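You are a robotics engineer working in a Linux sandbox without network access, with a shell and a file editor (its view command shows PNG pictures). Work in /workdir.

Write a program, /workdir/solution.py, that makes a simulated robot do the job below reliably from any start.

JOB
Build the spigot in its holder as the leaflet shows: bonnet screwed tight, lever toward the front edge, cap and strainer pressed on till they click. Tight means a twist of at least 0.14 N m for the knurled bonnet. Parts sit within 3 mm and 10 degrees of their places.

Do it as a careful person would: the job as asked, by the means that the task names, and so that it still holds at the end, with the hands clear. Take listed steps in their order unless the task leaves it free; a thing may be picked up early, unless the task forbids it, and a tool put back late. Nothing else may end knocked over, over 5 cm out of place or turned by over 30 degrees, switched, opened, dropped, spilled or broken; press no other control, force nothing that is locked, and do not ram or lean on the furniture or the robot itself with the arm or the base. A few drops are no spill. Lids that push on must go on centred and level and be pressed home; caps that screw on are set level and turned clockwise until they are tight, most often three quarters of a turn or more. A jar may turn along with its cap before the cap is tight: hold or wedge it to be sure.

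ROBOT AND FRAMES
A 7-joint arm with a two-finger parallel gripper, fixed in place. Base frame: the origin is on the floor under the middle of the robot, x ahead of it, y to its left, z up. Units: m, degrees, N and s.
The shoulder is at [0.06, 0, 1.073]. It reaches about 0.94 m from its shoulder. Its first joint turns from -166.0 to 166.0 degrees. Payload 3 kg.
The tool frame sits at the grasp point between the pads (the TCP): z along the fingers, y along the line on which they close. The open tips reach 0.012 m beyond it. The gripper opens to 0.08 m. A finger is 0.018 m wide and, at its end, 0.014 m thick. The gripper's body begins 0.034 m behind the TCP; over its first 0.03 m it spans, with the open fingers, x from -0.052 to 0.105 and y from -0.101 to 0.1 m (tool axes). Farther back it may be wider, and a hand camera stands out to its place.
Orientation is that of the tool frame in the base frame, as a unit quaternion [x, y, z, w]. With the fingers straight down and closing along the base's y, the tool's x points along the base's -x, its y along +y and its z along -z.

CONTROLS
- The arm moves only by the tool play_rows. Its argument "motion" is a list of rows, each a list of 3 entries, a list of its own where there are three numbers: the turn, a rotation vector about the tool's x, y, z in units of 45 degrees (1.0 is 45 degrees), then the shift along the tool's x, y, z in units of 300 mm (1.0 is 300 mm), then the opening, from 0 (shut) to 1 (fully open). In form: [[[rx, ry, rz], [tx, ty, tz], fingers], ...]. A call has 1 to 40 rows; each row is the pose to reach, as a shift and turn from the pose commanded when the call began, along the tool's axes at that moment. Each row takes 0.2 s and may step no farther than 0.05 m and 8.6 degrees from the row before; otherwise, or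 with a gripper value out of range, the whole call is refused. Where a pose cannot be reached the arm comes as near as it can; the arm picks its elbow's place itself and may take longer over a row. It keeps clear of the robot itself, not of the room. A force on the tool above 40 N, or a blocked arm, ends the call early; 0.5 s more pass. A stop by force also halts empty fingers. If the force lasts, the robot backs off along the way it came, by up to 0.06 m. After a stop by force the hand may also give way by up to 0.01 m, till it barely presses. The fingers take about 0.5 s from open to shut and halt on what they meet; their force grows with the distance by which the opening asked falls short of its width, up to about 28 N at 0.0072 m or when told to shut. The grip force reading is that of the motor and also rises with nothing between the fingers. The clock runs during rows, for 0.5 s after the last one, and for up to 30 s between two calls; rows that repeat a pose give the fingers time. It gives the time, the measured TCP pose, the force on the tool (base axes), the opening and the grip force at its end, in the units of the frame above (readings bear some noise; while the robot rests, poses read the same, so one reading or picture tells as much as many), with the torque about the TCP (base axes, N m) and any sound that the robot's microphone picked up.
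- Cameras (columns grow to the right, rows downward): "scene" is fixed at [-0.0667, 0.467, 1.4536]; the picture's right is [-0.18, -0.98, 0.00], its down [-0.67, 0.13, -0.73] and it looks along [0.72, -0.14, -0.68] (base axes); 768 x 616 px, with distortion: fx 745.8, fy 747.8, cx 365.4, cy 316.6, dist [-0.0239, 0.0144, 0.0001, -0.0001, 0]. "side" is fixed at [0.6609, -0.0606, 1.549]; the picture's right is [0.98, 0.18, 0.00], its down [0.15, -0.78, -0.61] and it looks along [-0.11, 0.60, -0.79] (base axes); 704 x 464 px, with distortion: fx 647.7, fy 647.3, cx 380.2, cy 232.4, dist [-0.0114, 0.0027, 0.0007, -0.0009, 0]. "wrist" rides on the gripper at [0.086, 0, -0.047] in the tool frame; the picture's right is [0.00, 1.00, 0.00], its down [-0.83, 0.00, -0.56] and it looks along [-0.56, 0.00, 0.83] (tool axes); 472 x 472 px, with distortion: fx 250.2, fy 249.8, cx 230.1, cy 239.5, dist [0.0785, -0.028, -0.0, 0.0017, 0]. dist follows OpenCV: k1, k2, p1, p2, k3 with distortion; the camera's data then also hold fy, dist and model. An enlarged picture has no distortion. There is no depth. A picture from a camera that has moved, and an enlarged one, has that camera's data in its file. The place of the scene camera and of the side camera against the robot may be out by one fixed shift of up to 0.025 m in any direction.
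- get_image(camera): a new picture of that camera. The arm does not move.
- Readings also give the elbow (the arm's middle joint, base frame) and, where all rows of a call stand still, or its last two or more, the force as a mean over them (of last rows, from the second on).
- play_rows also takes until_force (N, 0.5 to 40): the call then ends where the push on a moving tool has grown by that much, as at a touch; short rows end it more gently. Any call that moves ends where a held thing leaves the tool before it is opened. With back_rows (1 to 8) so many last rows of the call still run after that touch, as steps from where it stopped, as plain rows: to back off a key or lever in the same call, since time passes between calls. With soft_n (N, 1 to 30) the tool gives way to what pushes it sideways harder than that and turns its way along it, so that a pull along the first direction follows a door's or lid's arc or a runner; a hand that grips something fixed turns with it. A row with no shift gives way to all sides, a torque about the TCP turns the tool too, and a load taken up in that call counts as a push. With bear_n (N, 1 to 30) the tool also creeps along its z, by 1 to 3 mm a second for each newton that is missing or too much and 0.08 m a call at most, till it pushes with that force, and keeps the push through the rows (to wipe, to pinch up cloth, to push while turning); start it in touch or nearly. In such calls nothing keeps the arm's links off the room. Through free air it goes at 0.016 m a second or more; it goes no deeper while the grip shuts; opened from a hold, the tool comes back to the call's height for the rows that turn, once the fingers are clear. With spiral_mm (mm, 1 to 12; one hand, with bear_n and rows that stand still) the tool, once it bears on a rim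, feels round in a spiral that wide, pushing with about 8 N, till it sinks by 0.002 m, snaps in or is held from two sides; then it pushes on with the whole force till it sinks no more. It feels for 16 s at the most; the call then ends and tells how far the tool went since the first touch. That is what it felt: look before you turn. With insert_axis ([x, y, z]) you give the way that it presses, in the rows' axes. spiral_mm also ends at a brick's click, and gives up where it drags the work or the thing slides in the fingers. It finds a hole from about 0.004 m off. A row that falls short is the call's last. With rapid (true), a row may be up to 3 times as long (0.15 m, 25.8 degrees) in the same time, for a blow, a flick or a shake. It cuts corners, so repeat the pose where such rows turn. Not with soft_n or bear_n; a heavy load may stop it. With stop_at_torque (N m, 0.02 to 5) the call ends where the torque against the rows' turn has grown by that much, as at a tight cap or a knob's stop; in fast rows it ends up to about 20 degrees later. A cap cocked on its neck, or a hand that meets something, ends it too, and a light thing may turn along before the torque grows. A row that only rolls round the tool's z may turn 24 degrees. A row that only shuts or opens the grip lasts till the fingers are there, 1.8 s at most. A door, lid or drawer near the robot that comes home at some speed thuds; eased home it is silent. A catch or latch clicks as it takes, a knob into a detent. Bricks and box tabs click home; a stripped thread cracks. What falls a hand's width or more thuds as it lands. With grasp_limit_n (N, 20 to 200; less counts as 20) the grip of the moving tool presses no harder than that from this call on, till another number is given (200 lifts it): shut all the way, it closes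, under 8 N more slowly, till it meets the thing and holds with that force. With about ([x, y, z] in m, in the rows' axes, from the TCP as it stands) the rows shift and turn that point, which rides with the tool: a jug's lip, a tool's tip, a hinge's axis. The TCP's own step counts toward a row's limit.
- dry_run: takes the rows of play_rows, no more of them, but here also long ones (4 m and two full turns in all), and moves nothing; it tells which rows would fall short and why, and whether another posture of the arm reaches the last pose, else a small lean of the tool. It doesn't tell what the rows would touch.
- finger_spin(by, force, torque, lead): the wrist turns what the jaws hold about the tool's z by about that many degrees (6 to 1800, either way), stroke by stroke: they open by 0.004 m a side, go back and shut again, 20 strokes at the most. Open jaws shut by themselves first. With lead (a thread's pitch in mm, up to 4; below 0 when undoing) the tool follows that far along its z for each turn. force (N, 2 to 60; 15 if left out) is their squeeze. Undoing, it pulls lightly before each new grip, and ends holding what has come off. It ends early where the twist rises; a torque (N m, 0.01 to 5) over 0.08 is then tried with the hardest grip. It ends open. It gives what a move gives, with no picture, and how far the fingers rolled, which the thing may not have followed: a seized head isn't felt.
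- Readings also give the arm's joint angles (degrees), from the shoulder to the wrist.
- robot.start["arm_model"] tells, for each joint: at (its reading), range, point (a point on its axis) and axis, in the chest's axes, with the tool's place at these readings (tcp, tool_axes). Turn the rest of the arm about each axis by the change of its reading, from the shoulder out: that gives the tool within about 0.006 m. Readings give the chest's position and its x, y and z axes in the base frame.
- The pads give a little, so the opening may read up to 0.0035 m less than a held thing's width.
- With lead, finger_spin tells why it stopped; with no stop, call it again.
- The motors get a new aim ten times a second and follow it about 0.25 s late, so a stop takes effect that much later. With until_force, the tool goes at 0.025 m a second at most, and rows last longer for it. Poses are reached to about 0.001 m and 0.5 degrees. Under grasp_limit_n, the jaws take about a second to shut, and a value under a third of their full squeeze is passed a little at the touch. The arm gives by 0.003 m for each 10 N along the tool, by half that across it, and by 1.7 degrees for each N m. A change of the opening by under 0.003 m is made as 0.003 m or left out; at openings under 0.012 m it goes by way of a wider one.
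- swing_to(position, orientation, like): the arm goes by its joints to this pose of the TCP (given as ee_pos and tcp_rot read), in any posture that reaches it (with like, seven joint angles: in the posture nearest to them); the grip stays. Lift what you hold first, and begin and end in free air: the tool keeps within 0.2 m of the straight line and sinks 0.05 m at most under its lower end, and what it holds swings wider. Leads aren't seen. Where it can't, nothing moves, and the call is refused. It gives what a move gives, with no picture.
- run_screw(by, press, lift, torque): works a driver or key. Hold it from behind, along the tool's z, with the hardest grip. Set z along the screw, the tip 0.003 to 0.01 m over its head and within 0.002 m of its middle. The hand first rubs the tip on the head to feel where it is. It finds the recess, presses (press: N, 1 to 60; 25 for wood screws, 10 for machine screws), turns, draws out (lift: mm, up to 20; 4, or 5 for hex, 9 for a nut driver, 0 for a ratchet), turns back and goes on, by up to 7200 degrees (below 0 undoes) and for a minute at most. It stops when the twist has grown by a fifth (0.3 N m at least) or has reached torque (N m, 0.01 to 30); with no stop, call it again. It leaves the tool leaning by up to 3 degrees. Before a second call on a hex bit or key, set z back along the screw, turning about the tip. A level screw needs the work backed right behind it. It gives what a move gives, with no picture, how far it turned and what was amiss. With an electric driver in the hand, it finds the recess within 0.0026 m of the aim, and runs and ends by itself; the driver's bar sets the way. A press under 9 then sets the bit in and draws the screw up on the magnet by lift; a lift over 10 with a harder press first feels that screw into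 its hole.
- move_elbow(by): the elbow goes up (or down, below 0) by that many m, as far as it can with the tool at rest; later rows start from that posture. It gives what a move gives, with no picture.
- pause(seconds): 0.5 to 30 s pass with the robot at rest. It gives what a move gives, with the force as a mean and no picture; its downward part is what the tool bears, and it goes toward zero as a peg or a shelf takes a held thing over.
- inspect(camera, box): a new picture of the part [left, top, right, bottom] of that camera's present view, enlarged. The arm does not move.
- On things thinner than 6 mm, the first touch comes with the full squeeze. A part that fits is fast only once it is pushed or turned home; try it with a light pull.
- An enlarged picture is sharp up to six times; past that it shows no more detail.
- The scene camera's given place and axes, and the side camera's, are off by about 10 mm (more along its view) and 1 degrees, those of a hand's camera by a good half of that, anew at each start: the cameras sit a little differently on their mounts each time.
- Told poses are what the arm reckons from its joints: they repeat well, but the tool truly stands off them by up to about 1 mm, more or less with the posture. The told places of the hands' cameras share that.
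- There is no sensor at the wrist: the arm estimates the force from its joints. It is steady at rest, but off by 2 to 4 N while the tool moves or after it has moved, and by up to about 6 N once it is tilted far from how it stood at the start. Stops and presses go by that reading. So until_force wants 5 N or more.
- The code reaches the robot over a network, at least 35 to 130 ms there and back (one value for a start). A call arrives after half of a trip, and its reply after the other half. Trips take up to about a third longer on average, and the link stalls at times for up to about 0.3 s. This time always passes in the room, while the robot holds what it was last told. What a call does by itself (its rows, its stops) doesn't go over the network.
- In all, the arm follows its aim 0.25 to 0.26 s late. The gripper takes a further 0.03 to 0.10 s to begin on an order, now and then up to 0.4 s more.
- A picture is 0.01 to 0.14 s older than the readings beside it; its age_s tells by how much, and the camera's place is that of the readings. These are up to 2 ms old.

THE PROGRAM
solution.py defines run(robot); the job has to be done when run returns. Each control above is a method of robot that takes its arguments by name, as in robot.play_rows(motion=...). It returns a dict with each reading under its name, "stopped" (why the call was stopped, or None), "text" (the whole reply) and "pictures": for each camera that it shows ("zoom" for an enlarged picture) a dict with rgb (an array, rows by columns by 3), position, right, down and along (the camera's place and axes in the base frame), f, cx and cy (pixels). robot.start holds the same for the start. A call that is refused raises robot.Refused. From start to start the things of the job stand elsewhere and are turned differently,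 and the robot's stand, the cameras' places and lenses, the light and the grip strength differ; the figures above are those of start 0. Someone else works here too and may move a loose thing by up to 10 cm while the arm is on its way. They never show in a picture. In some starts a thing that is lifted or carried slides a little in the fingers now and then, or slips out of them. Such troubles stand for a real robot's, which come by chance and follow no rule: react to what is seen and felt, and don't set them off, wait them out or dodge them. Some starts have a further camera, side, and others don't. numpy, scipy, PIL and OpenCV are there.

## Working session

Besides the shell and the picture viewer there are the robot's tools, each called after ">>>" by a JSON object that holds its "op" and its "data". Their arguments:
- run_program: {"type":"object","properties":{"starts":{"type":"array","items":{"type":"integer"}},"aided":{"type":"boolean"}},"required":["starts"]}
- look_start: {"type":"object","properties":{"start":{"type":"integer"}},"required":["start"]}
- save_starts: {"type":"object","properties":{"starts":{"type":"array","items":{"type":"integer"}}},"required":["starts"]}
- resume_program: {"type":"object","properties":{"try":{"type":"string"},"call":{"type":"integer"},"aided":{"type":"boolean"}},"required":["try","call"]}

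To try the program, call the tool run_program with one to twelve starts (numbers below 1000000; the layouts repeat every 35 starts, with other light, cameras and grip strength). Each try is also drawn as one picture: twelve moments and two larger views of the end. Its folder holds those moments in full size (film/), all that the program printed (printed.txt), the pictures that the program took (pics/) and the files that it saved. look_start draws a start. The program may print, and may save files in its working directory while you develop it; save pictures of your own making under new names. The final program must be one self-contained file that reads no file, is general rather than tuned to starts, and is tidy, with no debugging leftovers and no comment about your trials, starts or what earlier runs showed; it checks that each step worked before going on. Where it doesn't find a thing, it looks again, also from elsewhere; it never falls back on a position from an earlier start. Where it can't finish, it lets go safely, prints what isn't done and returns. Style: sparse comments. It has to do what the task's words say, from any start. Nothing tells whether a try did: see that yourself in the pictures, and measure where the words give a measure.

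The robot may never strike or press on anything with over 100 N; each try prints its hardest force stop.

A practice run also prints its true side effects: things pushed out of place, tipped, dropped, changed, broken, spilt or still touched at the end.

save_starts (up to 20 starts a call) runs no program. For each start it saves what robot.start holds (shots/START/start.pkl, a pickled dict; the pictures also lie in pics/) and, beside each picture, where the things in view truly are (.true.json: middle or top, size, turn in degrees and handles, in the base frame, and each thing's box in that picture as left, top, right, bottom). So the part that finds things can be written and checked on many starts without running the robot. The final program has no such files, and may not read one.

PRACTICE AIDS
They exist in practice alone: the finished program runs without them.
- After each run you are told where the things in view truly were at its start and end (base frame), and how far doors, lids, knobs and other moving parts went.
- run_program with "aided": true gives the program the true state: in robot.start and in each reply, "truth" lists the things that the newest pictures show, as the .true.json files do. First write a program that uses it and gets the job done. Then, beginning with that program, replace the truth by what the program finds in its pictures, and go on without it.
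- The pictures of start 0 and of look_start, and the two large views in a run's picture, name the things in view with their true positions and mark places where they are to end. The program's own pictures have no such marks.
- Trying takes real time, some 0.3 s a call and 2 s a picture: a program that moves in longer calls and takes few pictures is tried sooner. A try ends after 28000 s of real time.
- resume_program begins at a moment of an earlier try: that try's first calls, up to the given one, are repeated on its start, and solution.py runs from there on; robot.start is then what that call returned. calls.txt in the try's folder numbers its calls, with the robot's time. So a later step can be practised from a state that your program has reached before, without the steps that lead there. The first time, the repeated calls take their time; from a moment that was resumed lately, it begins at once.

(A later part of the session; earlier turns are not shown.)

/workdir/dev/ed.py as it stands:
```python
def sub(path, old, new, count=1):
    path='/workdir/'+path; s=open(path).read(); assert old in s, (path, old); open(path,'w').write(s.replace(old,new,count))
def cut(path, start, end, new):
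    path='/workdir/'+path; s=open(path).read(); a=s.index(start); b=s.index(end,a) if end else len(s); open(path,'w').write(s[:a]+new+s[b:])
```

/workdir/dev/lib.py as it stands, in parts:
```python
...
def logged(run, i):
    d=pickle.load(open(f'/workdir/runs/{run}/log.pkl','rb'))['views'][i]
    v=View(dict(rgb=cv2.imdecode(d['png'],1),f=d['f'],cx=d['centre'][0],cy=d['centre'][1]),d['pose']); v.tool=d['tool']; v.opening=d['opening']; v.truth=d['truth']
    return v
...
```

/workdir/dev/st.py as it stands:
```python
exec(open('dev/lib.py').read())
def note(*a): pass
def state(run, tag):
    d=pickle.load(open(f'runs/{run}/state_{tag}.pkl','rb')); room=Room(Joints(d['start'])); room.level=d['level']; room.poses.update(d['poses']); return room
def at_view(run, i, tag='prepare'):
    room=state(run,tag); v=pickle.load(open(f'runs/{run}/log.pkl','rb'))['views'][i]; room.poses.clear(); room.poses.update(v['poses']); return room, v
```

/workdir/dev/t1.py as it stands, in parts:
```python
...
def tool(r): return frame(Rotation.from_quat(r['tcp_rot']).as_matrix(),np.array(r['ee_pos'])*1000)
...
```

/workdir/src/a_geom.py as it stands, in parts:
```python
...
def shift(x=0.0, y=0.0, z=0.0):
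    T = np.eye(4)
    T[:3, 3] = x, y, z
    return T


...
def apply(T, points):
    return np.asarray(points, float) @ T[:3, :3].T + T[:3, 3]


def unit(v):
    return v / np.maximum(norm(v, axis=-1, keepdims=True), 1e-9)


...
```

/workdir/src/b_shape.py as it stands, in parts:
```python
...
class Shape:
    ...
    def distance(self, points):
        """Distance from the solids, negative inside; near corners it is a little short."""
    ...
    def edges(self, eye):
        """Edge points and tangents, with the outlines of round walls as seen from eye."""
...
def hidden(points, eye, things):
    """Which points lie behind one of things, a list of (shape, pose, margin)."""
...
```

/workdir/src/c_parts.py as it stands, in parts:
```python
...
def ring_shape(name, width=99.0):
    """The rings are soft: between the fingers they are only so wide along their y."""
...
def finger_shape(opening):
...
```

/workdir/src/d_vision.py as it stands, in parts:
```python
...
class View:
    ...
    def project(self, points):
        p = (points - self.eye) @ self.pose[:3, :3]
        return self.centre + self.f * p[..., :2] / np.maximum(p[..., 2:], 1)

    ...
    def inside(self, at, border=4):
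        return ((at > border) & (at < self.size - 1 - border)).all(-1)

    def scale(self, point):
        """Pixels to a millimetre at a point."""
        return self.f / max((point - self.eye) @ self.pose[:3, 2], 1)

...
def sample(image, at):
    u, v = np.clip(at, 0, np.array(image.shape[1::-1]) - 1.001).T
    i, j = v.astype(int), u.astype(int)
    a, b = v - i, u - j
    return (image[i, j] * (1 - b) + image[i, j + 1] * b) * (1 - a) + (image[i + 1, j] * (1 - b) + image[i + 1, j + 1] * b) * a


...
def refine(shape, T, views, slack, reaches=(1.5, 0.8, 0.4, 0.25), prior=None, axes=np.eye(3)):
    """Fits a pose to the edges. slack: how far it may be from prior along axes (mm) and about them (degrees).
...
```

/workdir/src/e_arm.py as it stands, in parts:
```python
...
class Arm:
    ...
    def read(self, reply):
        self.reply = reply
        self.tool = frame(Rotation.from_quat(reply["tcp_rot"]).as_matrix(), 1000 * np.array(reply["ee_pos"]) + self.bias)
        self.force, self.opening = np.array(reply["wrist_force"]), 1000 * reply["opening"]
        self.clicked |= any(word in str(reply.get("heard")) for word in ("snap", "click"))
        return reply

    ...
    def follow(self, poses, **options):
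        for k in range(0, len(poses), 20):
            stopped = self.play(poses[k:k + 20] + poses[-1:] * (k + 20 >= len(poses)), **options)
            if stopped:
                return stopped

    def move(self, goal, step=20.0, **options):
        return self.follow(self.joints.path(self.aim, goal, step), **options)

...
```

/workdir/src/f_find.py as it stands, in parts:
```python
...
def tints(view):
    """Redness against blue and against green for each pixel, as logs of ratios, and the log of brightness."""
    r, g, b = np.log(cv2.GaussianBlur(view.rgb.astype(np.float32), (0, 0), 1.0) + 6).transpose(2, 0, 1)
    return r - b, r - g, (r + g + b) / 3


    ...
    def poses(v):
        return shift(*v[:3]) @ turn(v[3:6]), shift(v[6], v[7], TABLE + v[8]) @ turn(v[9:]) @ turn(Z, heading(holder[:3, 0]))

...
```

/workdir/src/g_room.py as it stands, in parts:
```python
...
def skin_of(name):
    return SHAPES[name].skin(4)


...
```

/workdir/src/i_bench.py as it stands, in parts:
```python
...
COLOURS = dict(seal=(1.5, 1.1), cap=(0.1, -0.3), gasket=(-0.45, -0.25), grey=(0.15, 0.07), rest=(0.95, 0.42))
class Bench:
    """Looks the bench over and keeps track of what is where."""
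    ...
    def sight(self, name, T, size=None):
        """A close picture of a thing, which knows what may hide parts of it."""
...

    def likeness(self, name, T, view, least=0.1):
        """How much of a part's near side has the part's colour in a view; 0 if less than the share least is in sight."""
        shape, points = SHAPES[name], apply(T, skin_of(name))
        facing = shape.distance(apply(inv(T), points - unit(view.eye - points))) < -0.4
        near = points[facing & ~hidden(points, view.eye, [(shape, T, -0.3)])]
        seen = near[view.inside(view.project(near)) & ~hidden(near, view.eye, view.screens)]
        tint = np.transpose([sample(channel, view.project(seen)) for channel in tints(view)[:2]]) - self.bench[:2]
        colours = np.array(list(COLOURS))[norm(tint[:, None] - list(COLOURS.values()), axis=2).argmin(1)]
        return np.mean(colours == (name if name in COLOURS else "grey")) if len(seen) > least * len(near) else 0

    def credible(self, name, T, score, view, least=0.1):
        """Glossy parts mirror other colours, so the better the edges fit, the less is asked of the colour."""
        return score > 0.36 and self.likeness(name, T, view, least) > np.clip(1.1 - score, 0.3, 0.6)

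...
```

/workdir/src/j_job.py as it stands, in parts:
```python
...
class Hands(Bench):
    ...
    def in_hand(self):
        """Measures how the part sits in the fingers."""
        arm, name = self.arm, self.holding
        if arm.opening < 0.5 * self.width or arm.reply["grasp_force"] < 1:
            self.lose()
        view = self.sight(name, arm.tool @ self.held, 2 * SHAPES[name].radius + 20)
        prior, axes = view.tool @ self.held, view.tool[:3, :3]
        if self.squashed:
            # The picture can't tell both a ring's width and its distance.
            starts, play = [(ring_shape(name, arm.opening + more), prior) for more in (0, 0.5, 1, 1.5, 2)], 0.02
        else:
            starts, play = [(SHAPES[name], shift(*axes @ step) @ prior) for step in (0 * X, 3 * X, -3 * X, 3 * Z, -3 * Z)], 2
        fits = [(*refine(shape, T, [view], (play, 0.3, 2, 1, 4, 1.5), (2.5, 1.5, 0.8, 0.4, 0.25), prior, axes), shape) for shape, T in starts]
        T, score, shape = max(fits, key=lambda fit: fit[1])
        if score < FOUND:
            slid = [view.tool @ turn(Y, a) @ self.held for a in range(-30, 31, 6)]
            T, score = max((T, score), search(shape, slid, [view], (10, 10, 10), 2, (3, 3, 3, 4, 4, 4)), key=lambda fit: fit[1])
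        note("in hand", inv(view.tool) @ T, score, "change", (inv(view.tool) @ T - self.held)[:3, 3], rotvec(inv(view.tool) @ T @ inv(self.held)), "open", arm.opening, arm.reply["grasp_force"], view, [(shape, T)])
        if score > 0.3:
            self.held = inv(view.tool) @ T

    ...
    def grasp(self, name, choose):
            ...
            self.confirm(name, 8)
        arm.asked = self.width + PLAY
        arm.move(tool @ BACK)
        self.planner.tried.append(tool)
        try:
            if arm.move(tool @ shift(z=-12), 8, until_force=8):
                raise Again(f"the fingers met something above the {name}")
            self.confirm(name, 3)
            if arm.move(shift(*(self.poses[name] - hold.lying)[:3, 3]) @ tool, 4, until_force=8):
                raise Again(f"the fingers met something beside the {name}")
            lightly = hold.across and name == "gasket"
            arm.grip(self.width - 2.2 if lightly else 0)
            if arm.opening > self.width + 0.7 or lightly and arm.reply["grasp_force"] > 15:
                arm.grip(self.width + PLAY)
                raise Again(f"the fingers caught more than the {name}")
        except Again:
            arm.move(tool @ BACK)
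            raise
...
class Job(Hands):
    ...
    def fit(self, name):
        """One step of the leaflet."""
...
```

View /workdir/v/m1.png

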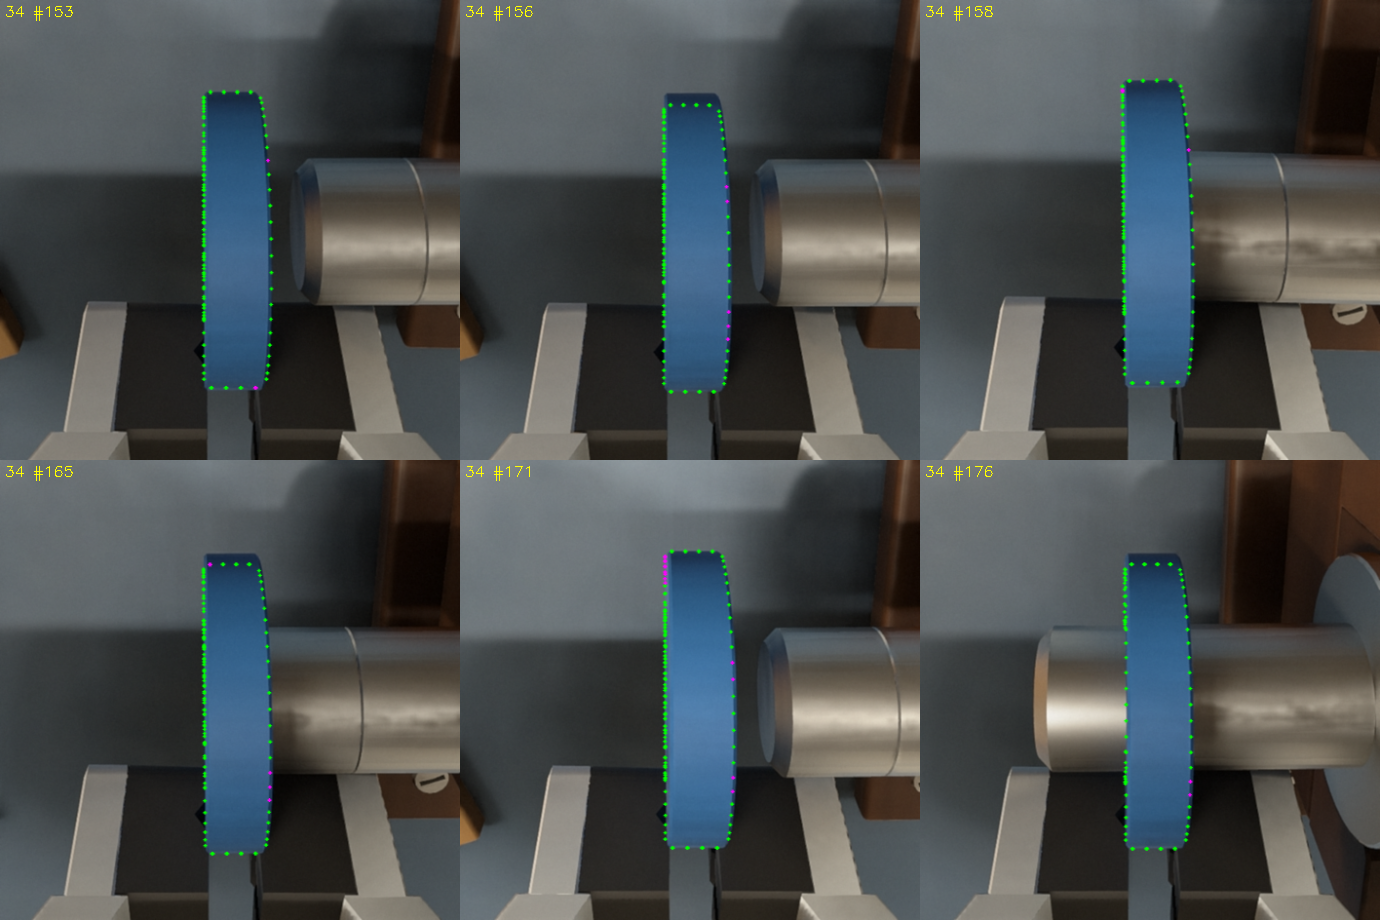

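```bash
cd /workdir; sed -n 1,59p src/d_vision.py; sed -n 166,205p src/d_vision.py; grep -n "def tints" -A14 src/f_find.py; grep -h "in hand" runs/0[56]*/notes.txt | wc -l; python3 - <<'EOF'
import glob,re
n=0;tot=0
for f in sorted(glob.glob('/workdir/runs/0[56]*/notes.txt')):
    part=None; first=True
    for l in open(f):
        m=re.match(r'c\d+ (\w+) plan lean',l)
        if m: part=m.group(1); first=True
        m=re.match(r'c\d+ in hand .* ([\d.]+) change \[([-\d., ]+)\] \[([-\d., ]+)\].*#(\d+)',l)
        if m:
            d=eval(m.group(2)); tot+=1
            if max(map(abs,d))>1.3 and f>'/workdir/runs/056': print(f.split('/')[3],part,'first' if first else '',m.group(1),d,m.group(3),'#'+m.group(4))
            first=False
EOF
```

```text
# ---------------------------------------------------------------- pictures

def told_pose(picture):
    axes = np.transpose([picture["right"], picture["down"], picture["along"]])
    return frame(Rotation.from_matrix(axes).as_matrix(), 1000 * np.array(picture["position"]))


class View:
    """An undistorted picture with its camera pose and its oriented edge points."""

    def __init__(self, picture, pose):
        self.rgb = np.ascontiguousarray(picture["rgb"])
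        self.f, self.centre = picture["f"], np.array([picture["cx"], picture["cy"]])
        self.size = np.array(self.rgb.shape[1::-1])
        self.pose = pose
        self.screens = []
        self.maps = None
        self._find_edges()

    @property
    def eye(self):
        return self.pose[:3, 3]

    def _find_edges(self):
        image = cv2.GaussianBlur(np.sqrt(self.rgb.astype(np.float32) + 12), (0, 0), 1.1)
        gx, gy = (cv2.Scharr(image, -1, a, 1 - a) / 32 for a in (1, 0))
        xx, yy, xy = (gx * gx).sum(2), (gy * gy).sum(2), (gx * gy).sum(2)
        strength = np.sqrt((xx + yy + np.hypot(xx - yy, 2 * xy)) / 2)
        v, u = np.nonzero(strength[3:-3, 3:-3] > max(0.11, 2.8 * np.median(strength)))
        u, v = u + 3, v + 3
        angle = np.arctan2(2 * xy[v, u], xx[v, u] - yy[v, u]) / 2
        at, normal = np.c_[u, v].astype(float), np.c_[np.cos(angle), np.sin(angle)]
        mid = strength[v, u]
        lo, hi, far_lo, far_hi = (sample(strength, at + k * normal) for k in (-1, 1, -3, 3))
        peak = (mid > lo) & (mid >= hi) & (np.minimum(far_lo, far_hi) < 0.6 * mid)
        offset = (lo - hi)[peak] / (2 * (lo + hi - 2 * mid)[peak])
        self.edge_normal = normal[peak]
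        self.edge_at = at[peak] + offset[:, None] * self.edge_normal
        self.edge_strength = mid[peak]
        self.tree = cKDTree(self.edge_at)

    def project(self, points):
        p = (points - self.eye) @ self.pose[:3, :3]
        return self.centre + self.f * p[..., :2] / np.maximum(p[..., 2:], 1)

    def normals(self, points, tangents):
        """Picture places of edge points, and the edges' normals there."""
        at = self.project(points)
        d = unit(self.project(points + 0.1 * tangents) - at)
        return at, np.stack([d[..., 1], -d[..., 0]], -1)

    def inside(self, at, border=4):
        return ((at > border) & (at < self.size - 1 - border)).all(-1)

    def scale(self, point):
        """Pixels to a millimetre at a point."""
        return self.f / max((point - self.eye) @ self.pose[:3, 2], 1)



def sweep(shape, T, views, offsets, blur):
    """Coarse scores of the pose T shifted by each of offsets; blur is the gap (mm) that still counts."""
    score, count = np.zeros(len(offsets)), np.full(len(offsets), 6.0)
    for view in views:
        points, tangents = visible(shape, T, view)
        stride = max(1, len(points) // 90)
        placed = apply(T, points[::stride])
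        normal = view.normals(placed, tangents[::stride] @ T[:3, :3].T)[1]
        at = view.project(placed + offsets[:, None])
        inside = view.inside(at)
        pixels = max(blur * view.scale(apply(T, shape.middle)), 1.5)
        score += (np.clip(1 - view.edge_distance(at, normal) / pixels, 0, 1) * inside).sum(1)
        count += len(placed)
    return score / count


def candidates(shape, guesses, views, step, keep):
    """The likeliest poses among the guesses, each a pose and the offsets to try it at, which lie step apart."""
    found = []
    for T, offsets in guesses:
        score = sweep(shape, T, views, offsets, 1.3 * step)
        for _ in range(max(2, keep // len(guesses))):
            k = score.argmax()
            found.append((score[k], shift(*offsets[k]) @ T))
            score[norm(offsets - offsets[k], axis=1) < 1.8 * step] = -1
    return [T for _, T in sorted(found, key=lambda item: -item[0])[:keep]]


def search(shape, guesses, views, extent, step, slack, keep=4):
    """The best fit within extent (mm along x, y, z) of any of the guesses: (pose, support)."""
    reaches = [r for r in (3.2, 1.6, 0.8) if r < 1.7 * step] + [0.4, 0.25]
    found = candidates(shape, [(T, grid(extent, step)) for T in guesses], views, step, keep)
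    fits = [refine(shape, T, views, slack, reaches) for T in found]
    return max(fits, key=lambda fit: fit[1])
8:def tints(view):
9-    """Redness against blue and against green for each pixel, as logs of ratios, and the log of brightness."""
10-    r, g, b = np.log(cv2.GaussianBlur(view.rgb.astype(np.float32), (0, 0), 1.0) + 6).transpose(2, 0, 1)
11-    return r - b, r - g, (r + g + b) / 3
12-
13-
14-def shares(view, mask, points):
15-    """For each row of points, the share that falls on a mask."""
16-    at = view.project(points)
17-    u, v = np.clip(np.rint(at).astype(int), 0, view.size - 1).transpose(2, 0, 1)
18-    return (mask[v, u] & view.inside(at)).mean(1)
19-
20-
21-def peaks(places, score, least, apart, count):
22-    """The places with the highest scores, keeping apart."""
1212
056_start14 gasket  0.70 (-1.7, -0.0, 0.0) -0.4, -19.1, 0.7 #157
056_start20 liner  0.74 (-0.7, -0.1, 3.6) 0.2, -0.3, 0.2 #39
056_start21 body  0.81 (0.7, 0.2, 2.7) -0.4, 1.3, -1.3 #36
056_start22 core first 0.30 (3.7, 1.0, 13.3) -0.1, -3.8, 0.3 #27
056_start22 core  0.48 (-2.2, -0.8, 4.0) 0.5, 1.8, 0.1 #28
056_start22 core  0.62 (-1.0, 0.0, 1.7) -0.2, 1.6, -0.1 #29
056_start22 liner  0.56 (-1.7, 0.1, 2.8) -0.1, -2.7, 0.1 #75
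056_start23 body first 0.76 (-0.1, 0.0, 1.5) -0.1, -0.6, -2.7 #26
056_start24 core  0.68 (0.3, 0.1, 2.4) -0.1, 0.4, 0.7 #62
056_start24 gasket first 0.61 (-0.8, -0.2, -2.4) -0.4, 0.0, 0.5 #156
056_start24 gasket  0.72 (0.6, -0.0, 2.8) -0.5, 0.0, 0.3 #157
056_start25 strainer  0.40 (1.3, -1.3, 5.7) 0.0, 29.0, 0.1 #214
059_start14 gasket  0.78 (-2.1, 0.1, -0.2) -0.5, -6.8, 1.3 #157
059_start23 bonnet  0.85 (-0.2, -0.0, 2.6) 0.2, -0.5, 0.0 #96
059_start23 cap  0.86 (-0.1, -0.0, 1.8) 0.2, 0.2, -0.0 #135
059_start23 gasket  0.78 (-0.5, 0.1, 2.1) 0.1, 0.0, 0.4 #153
059_start27 gasket first 0.75 (-0.3, -0.1, 1.5) 0.1, 0.0, -0.0 #150
059_start27 gasket  0.82 (1.5, -0.0, -0.8) 0.1, -0.0, 0.0 #186
059_start29 liner  0.76 (-0.1, 0.1, 2.0) -0.1, -0.4, 0.2 #37
059_start30 gasket  0.87 (2.0, 0.0, -1.0) -0.1, -0.0, -0.1 #152
059_start30 gasket  0.91 (-1.8, -0.0, 0.9) 0.1, -0.0, 0.1 #153
059_start30 gasket  0.84 (2.0, 0.0, -1.0) -0.1, 0.0, -0.1 #179
059_start30 gasket  0.87 (-2.0, -0.0, 1.0) -0.0, 0.0, 0.1 #180
060_start20 body  0.78 (0.6, 0.0, 3.3) 0.0, 1.1, -0.1 #32
060_start20 gasket  0.89 (1.8, 0.0, -0.9) 0.1, 0.0, 0.2 #160
060_start20 gasket  0.90 (-1.8, -0.0, 0.9) -0.1, -0.1, -0.1 #161
060_start20 gasket  0.90 (1.8, 0.0, -0.9) 0.1, 0.0, 0.3 #167
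060_start34 seal  0.84 (4.0, -0.2, -0.7) -1.2, 3.1, 0.5 #79
060_start34 gasket  0.88 (-2.6, 0.0, 1.3) -0.0, 0.0, 0.1 #156
060_start34 gasket  0.88 (2.3, -0.1, -0.8) 0.4, -0.0, -0.3 #158
060_start34 gasket  0.87 (-2.1, 0.0, 0.8) -0.1, 0.0, -0.0 #165
060_start34 gasket  0.86 (1.9, 0.0, -0.5) -0.0, 0.0, 0.1 #166
060_start34 gasket  0.82 (-2.7, 0.2, 1.7) 0.0, -0.0, 0.1 #176
060_start39 seal  0.69 (0.4, -0.0, 2.6) 0.1, 1.3, -0.6 #28
060_start52 seal  0.69 (0.6, -0.0, 2.4) 1.4, 4.0, -0.1 #72
060_start65 body  0.71 (0.7, 0.2, 2.0) -0.4, 1.1, -2.0 #26
060_start65 liner  0.78 (0.1, -0.1, 3.4) 0.1, 0.3, 0.2 #43
060_start65 bonnet  0.83 (0.0, -0.1, 4.1) 0.4, 0.3, 0.1 #111
```

```bash
cd /workdir; cat > /tmp/e3.py <<'EOF'
exec(open('dev/ed.py').read())
cut('src/i_bench.py','''    def likeness(self''','''    def credible(''','''    def coloured(self, name, view, at):
        """The share of the places at in a view that have a part's colour."""
        tint = np.transpose([sample(channel, at) for channel in tints(view)[:2]]) - self.bench[:2]
        colours = np.array(list(COLOURS))[norm(tint[:, None] - list(COLOURS.values()), axis=2).argmin(1)]
        return np.sum(colours == (name if name in COLOURS else "grey")) / max(len(at), 1)

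    def likeness(self, name, T, view, least=0.1):
        """How much of a part's near side has the part's colour in a view; 0 if less than the share least is in sight."""
        shape, points = SHAPES[name], apply(T, skin_of(name))
        facing = shape.distance(apply(inv(T), points - unit(view.eye - points))) < -0.4
        front = points[facing & ~hidden(points, view.eye, [(shape, T, -0.3)])]
        seen = front[view.inside(view.project(front)) & ~hidden(front, view.eye, view.screens)]
        return self.coloured(name, view, view.project(seen)) if len(seen) > least * len(front) else 0

    def spill(self, name, shape, T, view):
        """How much of a coloured part shows just outside the outline of a fit, as it does when shading was taken for an edge."""
        outline = cv2.convexHull(np.rint(view.project(apply(T, shape.edges(apply(inv(T), view.eye))[0]))).astype(np.int32))
        outside = cv2.fillConvexPoly(np.ones(view.size[::-1], np.uint8), outline, 0)
        gap = cv2.distanceTransform(outside, cv2.DIST_L2, 3) / view.scale(T[:3, 3])
        return self.coloured(name, view, np.argwhere(abs(gap - 0.6) < 0.2)[:, ::-1]) if name in COLOURS else 0

''')
sub('src/j_job.py','''        T, score, shape = max(fits, key=lambda fit: fit[1])
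''','''        T, score, shape = max(fits, key=lambda fit: fit[1] - self.spill(name, fit[2], fit[0], view))
''')
sub('src/j_job.py','''            if arm.move(shift(*(self.poses[name] - hold.lying)[:3, 3]) @ tool, 4, until_force=8):
''','''            end = shift(*(self.poses[name] - hold.lying)[:3, 3]) @ tool
            if arm.follow([end @ shift(z=-d) for d in (9, 5, 2.5, 1.5, 0.8, 0.3, 0)], until_force=8):
''')
EOF
python3 /tmp/e3.py; cat dev/ed.py; cat > dev/t60.py <<'EOF'
exec(open('dev/st.py').read())
import re
for run in sys.argv[2:]:
    L=pickle.load(open(f'runs/{run}/log.pkl','rb'))['views']; b=Bench.__new__(Bench); b.bench=pickle.load(open(f'runs/{run}/state_prepare.pkl','rb'))['bench']
    for i in [int(m) for m in re.findall(r'in hand .*#(\d+)',open(f'runs/{run}/notes.txt').read())]:
        name,held=L[i]['held']
        if name!=sys.argv[1] or name=='gasket' and L[i]['opening']>12: continue
        v=logged(run,i); v.screens=[(finger_shape(v.opening),v.tool,0.3)]; prior,axes=v.tool@held,v.tool[:3,:3]
        if name=='seal': starts,play=[(ring_shape(name,v.opening+m),prior) for m in (0,.5,1,1.5,2)],0.02
        else: starts,play=[(SHAPES[name],shift(*axes@s)@prior) for s in (0*X,3*X,-3*X,3*Z,-3*Z)],2
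        fits=[(*refine(sh,T,[v],(play,.3,2,1,4,1.5),(2.5,1.5,.8,.4,.25),prior,axes),sh) for sh,T in starts]
        rows=[((inv(v.tool)@T)[:3,3].round(1).tolist(),round(s,2),round(b.spill(name,sh,T,v),2)) for T,s,sh in fits]
        old,new=max(rows,key=lambda r:r[1]),max(rows,key=lambda r:r[1]-r[2])
        print(run,i,'old',old,'new',new if new!=old else '=')
EOF
OMP_NUM_THREADS=1 python3 dev/t60.py gasket 060_start34 060_start20 059_start30 059_start27 056_start24 059_start23 | sed 's/np.float64//g'
```

```text
def sub(path, old, new, count=1):
    path='/workdir/'+path; s=open(path).read(); assert old in s, (path, old); open(path,'w').write(s.replace(old,new,count))
def cut(path, start, end, new):
    path='/workdir/'+path; s=open(path).read(); a=s.index(start); b=s.index(end,a) if end else len(s); open(path,'w').write(s[:a]+new+s[b:])
060_start34 152 old ([18.8, -0.2, 11.2], (0.82), (0.0)) new =
060_start34 153 old ([18.6, -0.2, 11.5], (0.89), (0.01)) new =
060_start34 156 old ([16.0, -0.2, 12.8], (0.88), (0.16)) new ([19.0, -0.2, 11.0], (0.85), (0.01))
060_start34 158 old ([18.3, -0.3, 12.0], (0.88), (0.06)) new =
060_start34 159 old ([18.3, -0.3, 12.0], (0.86), (0.05)) new =
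060_start34 160 old ([18.4, -0.3, 11.9], (0.88), (0.04)) new =
060_start34 163 old ([18.3, -0.3, 11.9], (0.84), (0.04)) new =
060_start34 165 old ([16.2, -0.3, 12.7], (0.87), (0.13)) new ([18.4, -0.3, 11.9], (0.83), (0.04))
060_start34 166 old ([18.1, -0.3, 12.2], (0.86), (0.09)) new =
060_start34 167 old ([17.7, -0.2, 11.9], (0.9), (0.05)) new ([18.9, -0.2, 11.2], (0.89), (0.01))
060_start34 170 old ([20.3, -0.3, 10.8], (0.86), (0.07)) new =
060_start34 171 old ([20.5, -0.3, 10.6], (0.79), (0.1)) new =
060_start34 174 old ([20.4, -0.3, 10.6], (0.77), (0.08)) new =
060_start34 176 old ([17.7, -0.0, 12.3], (0.83), (0.12)) new ([20.4, -0.1, 10.6], (0.81), (0.01))
060_start20 146 old ([18.0, 0.2, 10.9], (0.88), (0.0)) new =
060_start20 147 old ([18.6, 0.2, 10.2], (0.83), (0.1)) new ([17.7, 0.2, 9.8], (0.83), (0.09))
060_start20 150 old ([17.8, 0.2, 9.7], (0.92), (0.09)) new =
060_start20 152 old ([17.8, 0.0, 9.8], (0.91), (0.1)) new ([19.6, 0.1, 8.8], (0.87), (0.03))
060_start20 153 old ([17.7, 0.0, 9.8], (0.9), (0.09)) new =
060_start20 154 old ([17.8, 0.0, 9.7], (0.91), (0.09)) new =
060_start20 157 old ([17.8, 0.0, 9.7], (0.91), (0.09)) new =
060_start20 159 old ([17.8, -0.0, 9.7], (0.91), (0.11)) new =
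060_start20 160 old ([19.6, 0.0, 8.8], (0.89), (0.03)) new =
060_start20 161 old ([17.9, -0.0, 9.7], (0.9), (0.1)) new ([19.7, 0.0, 8.8], (0.89), (0.02))
060_start20 164 old ([17.8, -0.0, 9.7], (0.9), (0.11)) new ([19.7, 0.0, 8.8], (0.88), (0.03))
060_start20 166 old ([17.9, -0.1, 9.7], (0.87), (0.11)) new =
060_start20 167 old ([19.7, -0.0, 8.8], (0.9), (0.03)) new =
060_start20 168 old ([19.7, -0.0, 8.8], (0.87), (0.02)) new =
060_start20 171 old ([19.7, -0.0, 8.8], (0.86), (0.02)) new =
060_start20 173 old ([19.8, -0.4, 8.8], (0.67), (0.03)) new =
060_start20 174 old ([19.8, -0.2, 8.8], (0.72), (0.03)) new =
060_start20 175 old ([19.8, -0.2, 8.8], (0.74), (0.02)) new =
060_start20 178 old ([19.8, -0.2, 8.8], (0.75), (0.02)) new =
060_start20 180 old ([19.8, -0.5, 8.8], (0.61), (0.03)) new =
059_start30 145 old ([19.1, 0.3, 12.4], (0.86), (0.0)) new =
059_start30 146 old ([18.4, 0.2, 12.6], (0.92), (0.07)) new =
059_start30 149 old ([18.7, 0.2, 12.4], (0.86), (0.05)) new =
059_start30 151 old ([18.2, 0.1, 12.7], (0.88), (0.08)) new =
059_start30 152 old ([20.2, 0.1, 11.7], (0.87), (0.01)) new =
059_start30 153 old ([18.4, 0.0, 12.6], (0.91), (0.07)) new ([20.3, 0.1, 11.7], (0.87), (0.01))
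059_start30 156 old ([18.5, 0.0, 12.6], (0.88), (0.08)) new =
059_start30 158 old ([18.5, -0.1, 12.6], (0.89), (0.07)) new =
059_start30 159 old ([18.5, -0.1, 12.6], (0.91), (0.07)) new =
059_start30 160 old ([18.5, -0.1, 12.6], (0.9), (0.07)) new =
059_start30 163 old ([18.5, -0.1, 12.6], (0.9), (0.07)) new =
059_start30 165 old ([18.3, -0.2, 12.7], (0.88), (0.08)) new =
059_start30 166 old ([18.5, -0.1, 12.6], (0.89), (0.08)) new =
059_start30 167 old ([18.5, -0.2, 12.6], (0.89), (0.07)) new =
059_start30 170 old ([18.5, -0.2, 12.6], (0.9), (0.07)) new =
059_start30 172 old ([18.5, -0.2, 12.6], (0.88), (0.06)) new =
059_start30 173 old ([18.5, -0.2, 12.6], (0.89), (0.07)) new =
059_start30 174 old ([18.4, -0.2, 12.6], (0.88), (0.07)) new =
059_start30 177 old ([18.3, -0.2, 12.7], (0.88), (0.08)) new =
059_start30 179 old ([20.3, -0.2, 11.7], (0.84), (0.01)) new =
059_start30 180 old ([18.3, -0.2, 12.7], (0.87), (0.09)) new ([20.3, -0.2, 11.7], (0.86), (0.01))
059_start30 181 old ([18.9, -0.2, 12.5], (0.86), (0.03)) new =
059_start30 185 old ([19.5, -0.1, 8.7], (0.82), (0.0)) new =
059_start30 186 old ([19.7, -0.1, 8.5], (0.81), (0.0)) new =
059_start30 189 old ([19.7, -0.2, 8.5], (0.81), (0.0)) new =
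059_start30 191 old ([19.7, -0.2, 8.4], (0.77), (0.01)) new =
059_start27 150 old ([19.4, 0.1, 14.3], (0.75), (0.0)) new =
059_start27 151 old ([20.2, 0.0, 14.6], (0.83), (0.08)) new =
059_start27 154 old ([20.3, 0.0, 14.5], (0.82), (0.08)) new =
059_start27 156 old ([19.8, -0.0, 14.1], (0.82), (0.05)) new =
059_start27 157 old ([19.8, -0.0, 14.1], (0.83), (0.06)) new =
059_start27 158 old ([19.2, -0.0, 14.4], (0.84), (0.08)) new =
059_start27 161 old ([19.7, -0.0, 14.1], (0.82), (0.06)) new =
059_start27 163 old ([19.8, -0.0, 14.1], (0.85), (0.06)) new =
059_start27 164 old ([19.9, -0.0, 14.0], (0.83), (0.04)) new =
059_start27 165 old ([19.8, -0.0, 14.1], (0.9), (0.06)) new =
059_start27 168 old ([19.8, -0.0, 14.1], (0.89), (0.06)) new =
059_start27 170 old ([19.8, -0.0, 14.1], (0.82), (0.05)) new ([19.9, -0.0, 14.1], (0.82), (0.04))
059_start27 171 old ([20.0, -0.0, 14.0], (0.89), (0.04)) new =
059_start27 172 old ([18.9, -0.0, 14.6], (0.83), (0.08)) new =
059_start27 175 old ([19.2, -0.0, 14.4], (0.82), (0.08)) new =
059_start27 177 old ([19.2, -0.0, 14.4], (0.79), (0.08)) new =
059_start27 178 old ([19.2, -0.0, 14.4], (0.84), (0.08)) new =
059_start27 179 old ([19.2, -0.1, 14.5], (0.83), (0.08)) new =
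059_start27 182 old ([19.2, -0.1, 14.5], (0.83), (0.08)) new =
059_start27 184 old ([20.3, -0.1, 14.6], (0.81), (0.07)) new =
059_start27 185 old ([19.7, -0.1, 14.2], (0.86), (0.06)) new ([21.2, -0.1, 13.3], (0.83), (0.01))
059_start27 186 old ([21.2, -0.1, 13.4], (0.82), (0.01)) new =
059_start27 187 old ([20.4, -0.1, 14.4], (0.85), (0.01)) new =
059_start27 188 old ([20.4, -0.1, 14.4], (0.8), (0.02)) new =
059_start27 191 old ([19.3, -0.1, 9.1], (0.82), (0.0)) new =
059_start27 192 old ([19.4, -0.1, 9.1], (0.85), (0.01)) new =
059_start27 195 old ([19.4, -0.0, 9.1], (0.86), (0.0)) new =
059_start27 197 old ([19.4, -0.1, 9.1], (0.87), (0.01)) new =
056_start24 156 old ([18.8, -0.4, 10.6], (0.61), (0.09)) new ([19.0, -0.2, 13.8], (0.59), (0.02))
056_start24 157 old ([19.4, -0.5, 13.3], (0.72), (0.18)) new =
056_start24 158 old ([19.3, -0.4, 13.4], (0.74), (0.17)) new =
056_start24 161 old ([19.3, -0.4, 13.4], (0.75), (0.16)) new =
056_start24 163 old ([19.3, -0.0, 13.4], (0.8), (0.05)) new =
059_start23 152 old ([20.3, 0.3, 8.4], (0.81), (0.0)) new =
059_start23 153 old ([19.8, 0.4, 10.5], (0.78), (0.0)) new =
059_start23 154 old ([19.7, 0.4, 10.5], (0.85), (0.0)) new =
059_start23 157 old ([19.7, 0.4, 10.5], (0.86), (0.0)) new =
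059_start23 159 old ([19.7, 0.4, 10.6], (0.83), (0.0)) new =
```

```bash
cd /workdir; cat > dev/t61.py <<'EOF'
exec(open('dev/st.py').read())
import re
def mask(b,name,view,at):
    tint = np.transpose([sample(channel, at) for channel in tints(view)[:2]]) - b.bench[:2]
    return np.array(list(COLOURS))[norm(tint[:, None] - list(COLOURS.values()), axis=2).argmin(1)]==name
for run in sys.argv[2:]:
    L=pickle.load(open(f'runs/{run}/log.pkl','rb'))['views']; b=Bench.__new__(Bench); b.bench=pickle.load(open(f'runs/{run}/state_prepare.pkl','rb'))['bench']
    for i in [int(m) for m in re.findall(r'in hand .*#(\d+)',open(f'runs/{run}/notes.txt').read())][:]:
        name,held=L[i]['held']
        if name!=sys.argv[1] or name=='gasket' and L[i]['opening']>12: continue
        out=[]
        for mode in (1,2):
            v=logged(run,i); v.screens=[(finger_shape(v.opening),v.tool,0.3)]; prior,axes=v.tool@held,v.tool[:3,:3]
            d=0.6*v.scale(prior[:3,3])*v.edge_normal
            inner=mask(b,name,v,v.edge_at+d)&mask(b,name,v,v.edge_at-d)
            if mode==2: inner&=abs(v.edge_normal[:,1])>0.7
            v.edge_at,v.edge_normal=v.edge_at[~inner],v.edge_normal[~inner]; v.tree=cKDTree(v.edge_at)
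            starts,play=[(SHAPES[name],shift(*axes@s)@prior) for s in (0*X,3*X,-3*X,3*Z,-3*Z)],2
            fits=[(*refine(sh,T,[v],(play,.3,2,1,4,1.5),(2.5,1.5,.8,.4,.25),prior,axes),sh) for sh,T in starts]
            T,s,sh=max(fits,key=lambda f:f[1]); H=inv(v.tool)@T
            out.append('%5.1f %5.1f %5.1f ax %5.1f %5.1f s %.2f spill %.2f'%(*H[:3,3],*np.degrees(H[[0,2],2]),s,b.spill(name,sh,T,v)))
        print(run,i,' | '.join(out))
EOF
OMP_NUM_THREADS=1 python3 dev/t61.py gasket 060_start34 060_start20 059_start30 059_start27 056_start24 059_start23 | awk 'NR%2==1'
```

```text
060_start34 152  18.8  -0.2  11.2 ax  -0.2   0.2 s 0.82 spill 0.00 |  18.8  -0.2  11.2 ax  -0.2   0.2 s 0.82 spill 0.00
060_start34 156  19.0  -0.2  11.0 ax  -0.2   0.0 s 0.85 spill 0.01 |  19.0  -0.2  11.0 ax  -0.2   0.0 s 0.85 spill 0.01
060_start34 159  19.0  -0.3  11.1 ax  -0.5  -0.3 s 0.88 spill 0.01 |  19.0  -0.3  11.1 ax  -0.5  -0.3 s 0.88 spill 0.01
060_start34 163  19.0  -0.3  11.1 ax  -0.5  -0.3 s 0.87 spill 0.01 |  19.0  -0.3  11.1 ax  -0.5  -0.3 s 0.87 spill 0.01
060_start34 166  18.9  -0.3  11.1 ax  -0.4  -0.2 s 0.87 spill 0.01 |  19.0  -0.3  11.0 ax  -0.4  -0.2 s 0.88 spill 0.01
060_start34 170  20.3  -0.3  10.8 ax  -0.3  -0.1 s 0.83 spill 0.07 |  20.3  -0.3  10.8 ax  -0.3  -0.1 s 0.86 spill 0.07
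060_start34 174  20.5  -0.3  10.6 ax  -0.1  -0.2 s 0.76 spill 0.07 |  20.4  -0.3  10.6 ax  -0.1  -0.2 s 0.77 spill 0.08
060_start20 146  18.0   0.2  10.9 ax   1.1   0.7 s 0.88 spill 0.00 |  18.0   0.2  10.9 ax   1.1   0.7 s 0.88 spill 0.00
060_start20 150  19.6   0.2   8.8 ax   1.1   0.5 s 0.86 spill 0.01 |  19.6   0.2   8.8 ax   1.1   0.5 s 0.87 spill 0.01
060_start20 153  19.6   0.1   8.8 ax   0.9   0.0 s 0.87 spill 0.01 |  19.6   0.1   8.8 ax   0.9   0.0 s 0.87 spill 0.01
060_start20 157  19.6   0.0   8.8 ax   0.9   0.0 s 0.87 spill 0.02 |  19.6   0.0   8.8 ax   0.9   0.0 s 0.88 spill 0.02
060_start20 160  19.6   0.0   8.8 ax   0.9  -0.0 s 0.88 spill 0.03 |  19.6   0.0   8.8 ax   0.9  -0.0 s 0.89 spill 0.03
060_start20 164  19.7   0.0   8.8 ax   0.9  -0.0 s 0.87 spill 0.03 |  19.7   0.0   8.8 ax   0.9  -0.0 s 0.88 spill 0.03
060_start20 167  19.7  -0.0   8.8 ax   0.8  -0.2 s 0.88 spill 0.03 |  19.7  -0.0   8.8 ax   0.8  -0.2 s 0.90 spill 0.03
060_start20 171  19.7  -0.0   8.8 ax   0.9  -0.2 s 0.86 spill 0.02 |  19.7  -0.0   8.8 ax   0.9  -0.2 s 0.86 spill 0.02
060_start20 174  19.8  -0.2   8.7 ax  -0.2  -0.2 s 0.70 spill 0.03 |  19.8  -0.2   8.8 ax  -0.3  -0.2 s 0.72 spill 0.03
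060_start20 178  19.8  -0.2   8.8 ax  -0.3  -0.2 s 0.71 spill 0.02 |  19.8  -0.2   8.8 ax  -0.4  -0.2 s 0.75 spill 0.02
059_start30 145  19.1   0.3  12.4 ax   1.2   0.4 s 0.86 spill 0.00 |  19.1   0.3  12.4 ax   1.2   0.4 s 0.86 spill 0.00
059_start30 149  20.2   0.2  11.6 ax   1.3   0.5 s 0.87 spill 0.01 |  20.2   0.2  11.6 ax   1.3   0.4 s 0.87 spill 0.01
059_start30 152  20.2   0.1  11.7 ax   1.1   0.0 s 0.86 spill 0.01 |  20.2   0.1  11.7 ax   1.1   0.0 s 0.87 spill 0.01
059_start30 156  20.2   0.1  11.7 ax   1.1   0.0 s 0.86 spill 0.01 |  20.2   0.1  11.7 ax   1.1   0.0 s 0.87 spill 0.01
059_start30 159  20.3  -0.1  11.7 ax   1.0  -0.3 s 0.86 spill 0.01 |  20.3  -0.1  11.7 ax   1.0  -0.3 s 0.87 spill 0.01
059_start30 163  20.3  -0.1  11.7 ax   1.0  -0.3 s 0.86 spill 0.01 |  20.3  -0.1  11.7 ax   1.0  -0.3 s 0.87 spill 0.01
059_start30 166  20.3  -0.1  11.7 ax   1.0  -0.4 s 0.86 spill 0.01 |  20.3  -0.1  11.7 ax   1.0  -0.4 s 0.87 spill 0.01
059_start30 170  20.3  -0.1  11.7 ax   1.0  -0.3 s 0.86 spill 0.01 |  20.3  -0.1  11.7 ax   1.0  -0.4 s 0.87 spill 0.01
059_start30 173  20.3  -0.2  11.7 ax   0.9  -0.5 s 0.85 spill 0.01 |  20.3  -0.2  11.7 ax   0.9  -0.6 s 0.86 spill 0.01
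059_start30 177  20.3  -0.2  11.7 ax   0.9  -0.5 s 0.85 spill 0.01 |  20.3  -0.2  11.7 ax   0.9  -0.5 s 0.86 spill 0.01
059_start30 180  20.3  -0.2  11.7 ax   1.0  -0.5 s 0.85 spill 0.01 |  20.3  -0.2  11.7 ax   1.0  -0.5 s 0.86 spill 0.01
059_start30 185  19.5  -0.1   8.7 ax  -0.9  -0.1 s 0.82 spill 0.00 |  19.5  -0.1   8.7 ax  -0.9  -0.1 s 0.82 spill 0.00
059_start30 189  19.2  -0.2   9.0 ax  -0.6  -0.5 s 0.85 spill 0.00 |  19.2  -0.2   9.0 ax  -0.6  -0.5 s 0.85 spill 0.00
059_start27 150  20.5   0.1  13.8 ax  -0.3  -0.3 s 0.79 spill 0.00 |  20.5   0.1  13.8 ax  -0.3  -0.3 s 0.79 spill 0.00
059_start27 154  21.3   0.0  13.2 ax  -0.1  -0.4 s 0.82 spill 0.01 |  21.3   0.0  13.2 ax  -0.1  -0.4 s 0.82 spill 0.01
059_start27 157  21.2  -0.1  13.3 ax  -0.4  -0.6 s 0.81 spill 0.01 |  21.2  -0.1  13.3 ax  -0.4  -0.6 s 0.81 spill 0.01
059_start27 161  21.2  -0.1  13.3 ax  -0.3  -0.6 s 0.82 spill 0.01 |  21.2  -0.1  13.3 ax  -0.3  -0.6 s 0.82 spill 0.01
059_start27 164  21.2  -0.0  13.3 ax  -0.3  -0.4 s 0.81 spill 0.01 |  21.2  -0.0  13.3 ax  -0.3  -0.4 s 0.81 spill 0.01
059_start27 168  21.2  -0.0  13.3 ax  -0.3  -0.4 s 0.82 spill 0.01 |  21.2  -0.0  13.3 ax  -0.3  -0.4 s 0.82 spill 0.01
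059_start27 171  21.2  -0.0  13.3 ax  -0.3  -0.4 s 0.82 spill 0.01 |  21.2  -0.0  13.3 ax  -0.3  -0.4 s 0.82 spill 0.01
059_start27 175  21.2  -0.1  13.3 ax  -0.3  -0.5 s 0.82 spill 0.01 |  21.2  -0.1  13.3 ax  -0.3  -0.5 s 0.82 spill 0.01
059_start27 178  21.2   0.0  13.3 ax  -0.7  -0.3 s 0.81 spill 0.01 |  21.2   0.0  13.3 ax  -0.7  -0.3 s 0.81 spill 0.01
059_start27 182  21.2  -0.1  13.3 ax  -0.5  -0.5 s 0.82 spill 0.01 |  21.2  -0.1  13.3 ax  -0.5  -0.5 s 0.82 spill 0.01
059_start27 185  21.2  -0.1  13.3 ax  -0.4  -0.6 s 0.83 spill 0.01 |  21.2  -0.1  13.3 ax  -0.4  -0.6 s 0.83 spill 0.01
059_start27 187  20.4  -0.1  14.4 ax  -0.3  -0.5 s 0.85 spill 0.01 |  20.4  -0.1  14.4 ax  -0.3  -0.5 s 0.85 spill 0.01
059_start27 191  19.7  -0.1   8.7 ax   0.2  -0.4 s 0.82 spill 0.00 |  19.7  -0.1   8.7 ax   0.2  -0.4 s 0.82 spill 0.00
059_start27 195  19.4  -0.0   9.1 ax  -0.0  -0.2 s 0.86 spill 0.00 |  19.4  -0.0   9.1 ax  -0.0  -0.2 s 0.86 spill 0.00
056_start24 156  19.1  -0.4  13.7 ax   0.3   0.6 s 0.73 spill 0.01 |  19.1  -0.4  13.7 ax   0.2   0.5 s 0.73 spill 0.02
056_start24 158  19.3  -0.5  13.4 ax   0.1   0.9 s 0.74 spill 0.17 |  19.3  -0.4  13.4 ax   0.1   0.9 s 0.74 spill 0.17
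056_start24 163  19.3  -0.0  13.4 ax  -0.3   0.9 s 0.80 spill 0.05 |  19.3  -0.0  13.4 ax  -0.3   0.9 s 0.80 spill 0.05
059_start23 153  19.8   0.4  10.5 ax  -0.1   0.1 s 0.78 spill 0.00 |  19.8   0.4  10.5 ax  -0.1   0.1 s 0.78 spill 0.00
059_start23 157  19.7   0.4  10.5 ax   0.1   0.3 s 0.86 spill 0.00 |  19.7   0.4  10.5 ax   0.1   0.3 s 0.86 spill 0.00
```

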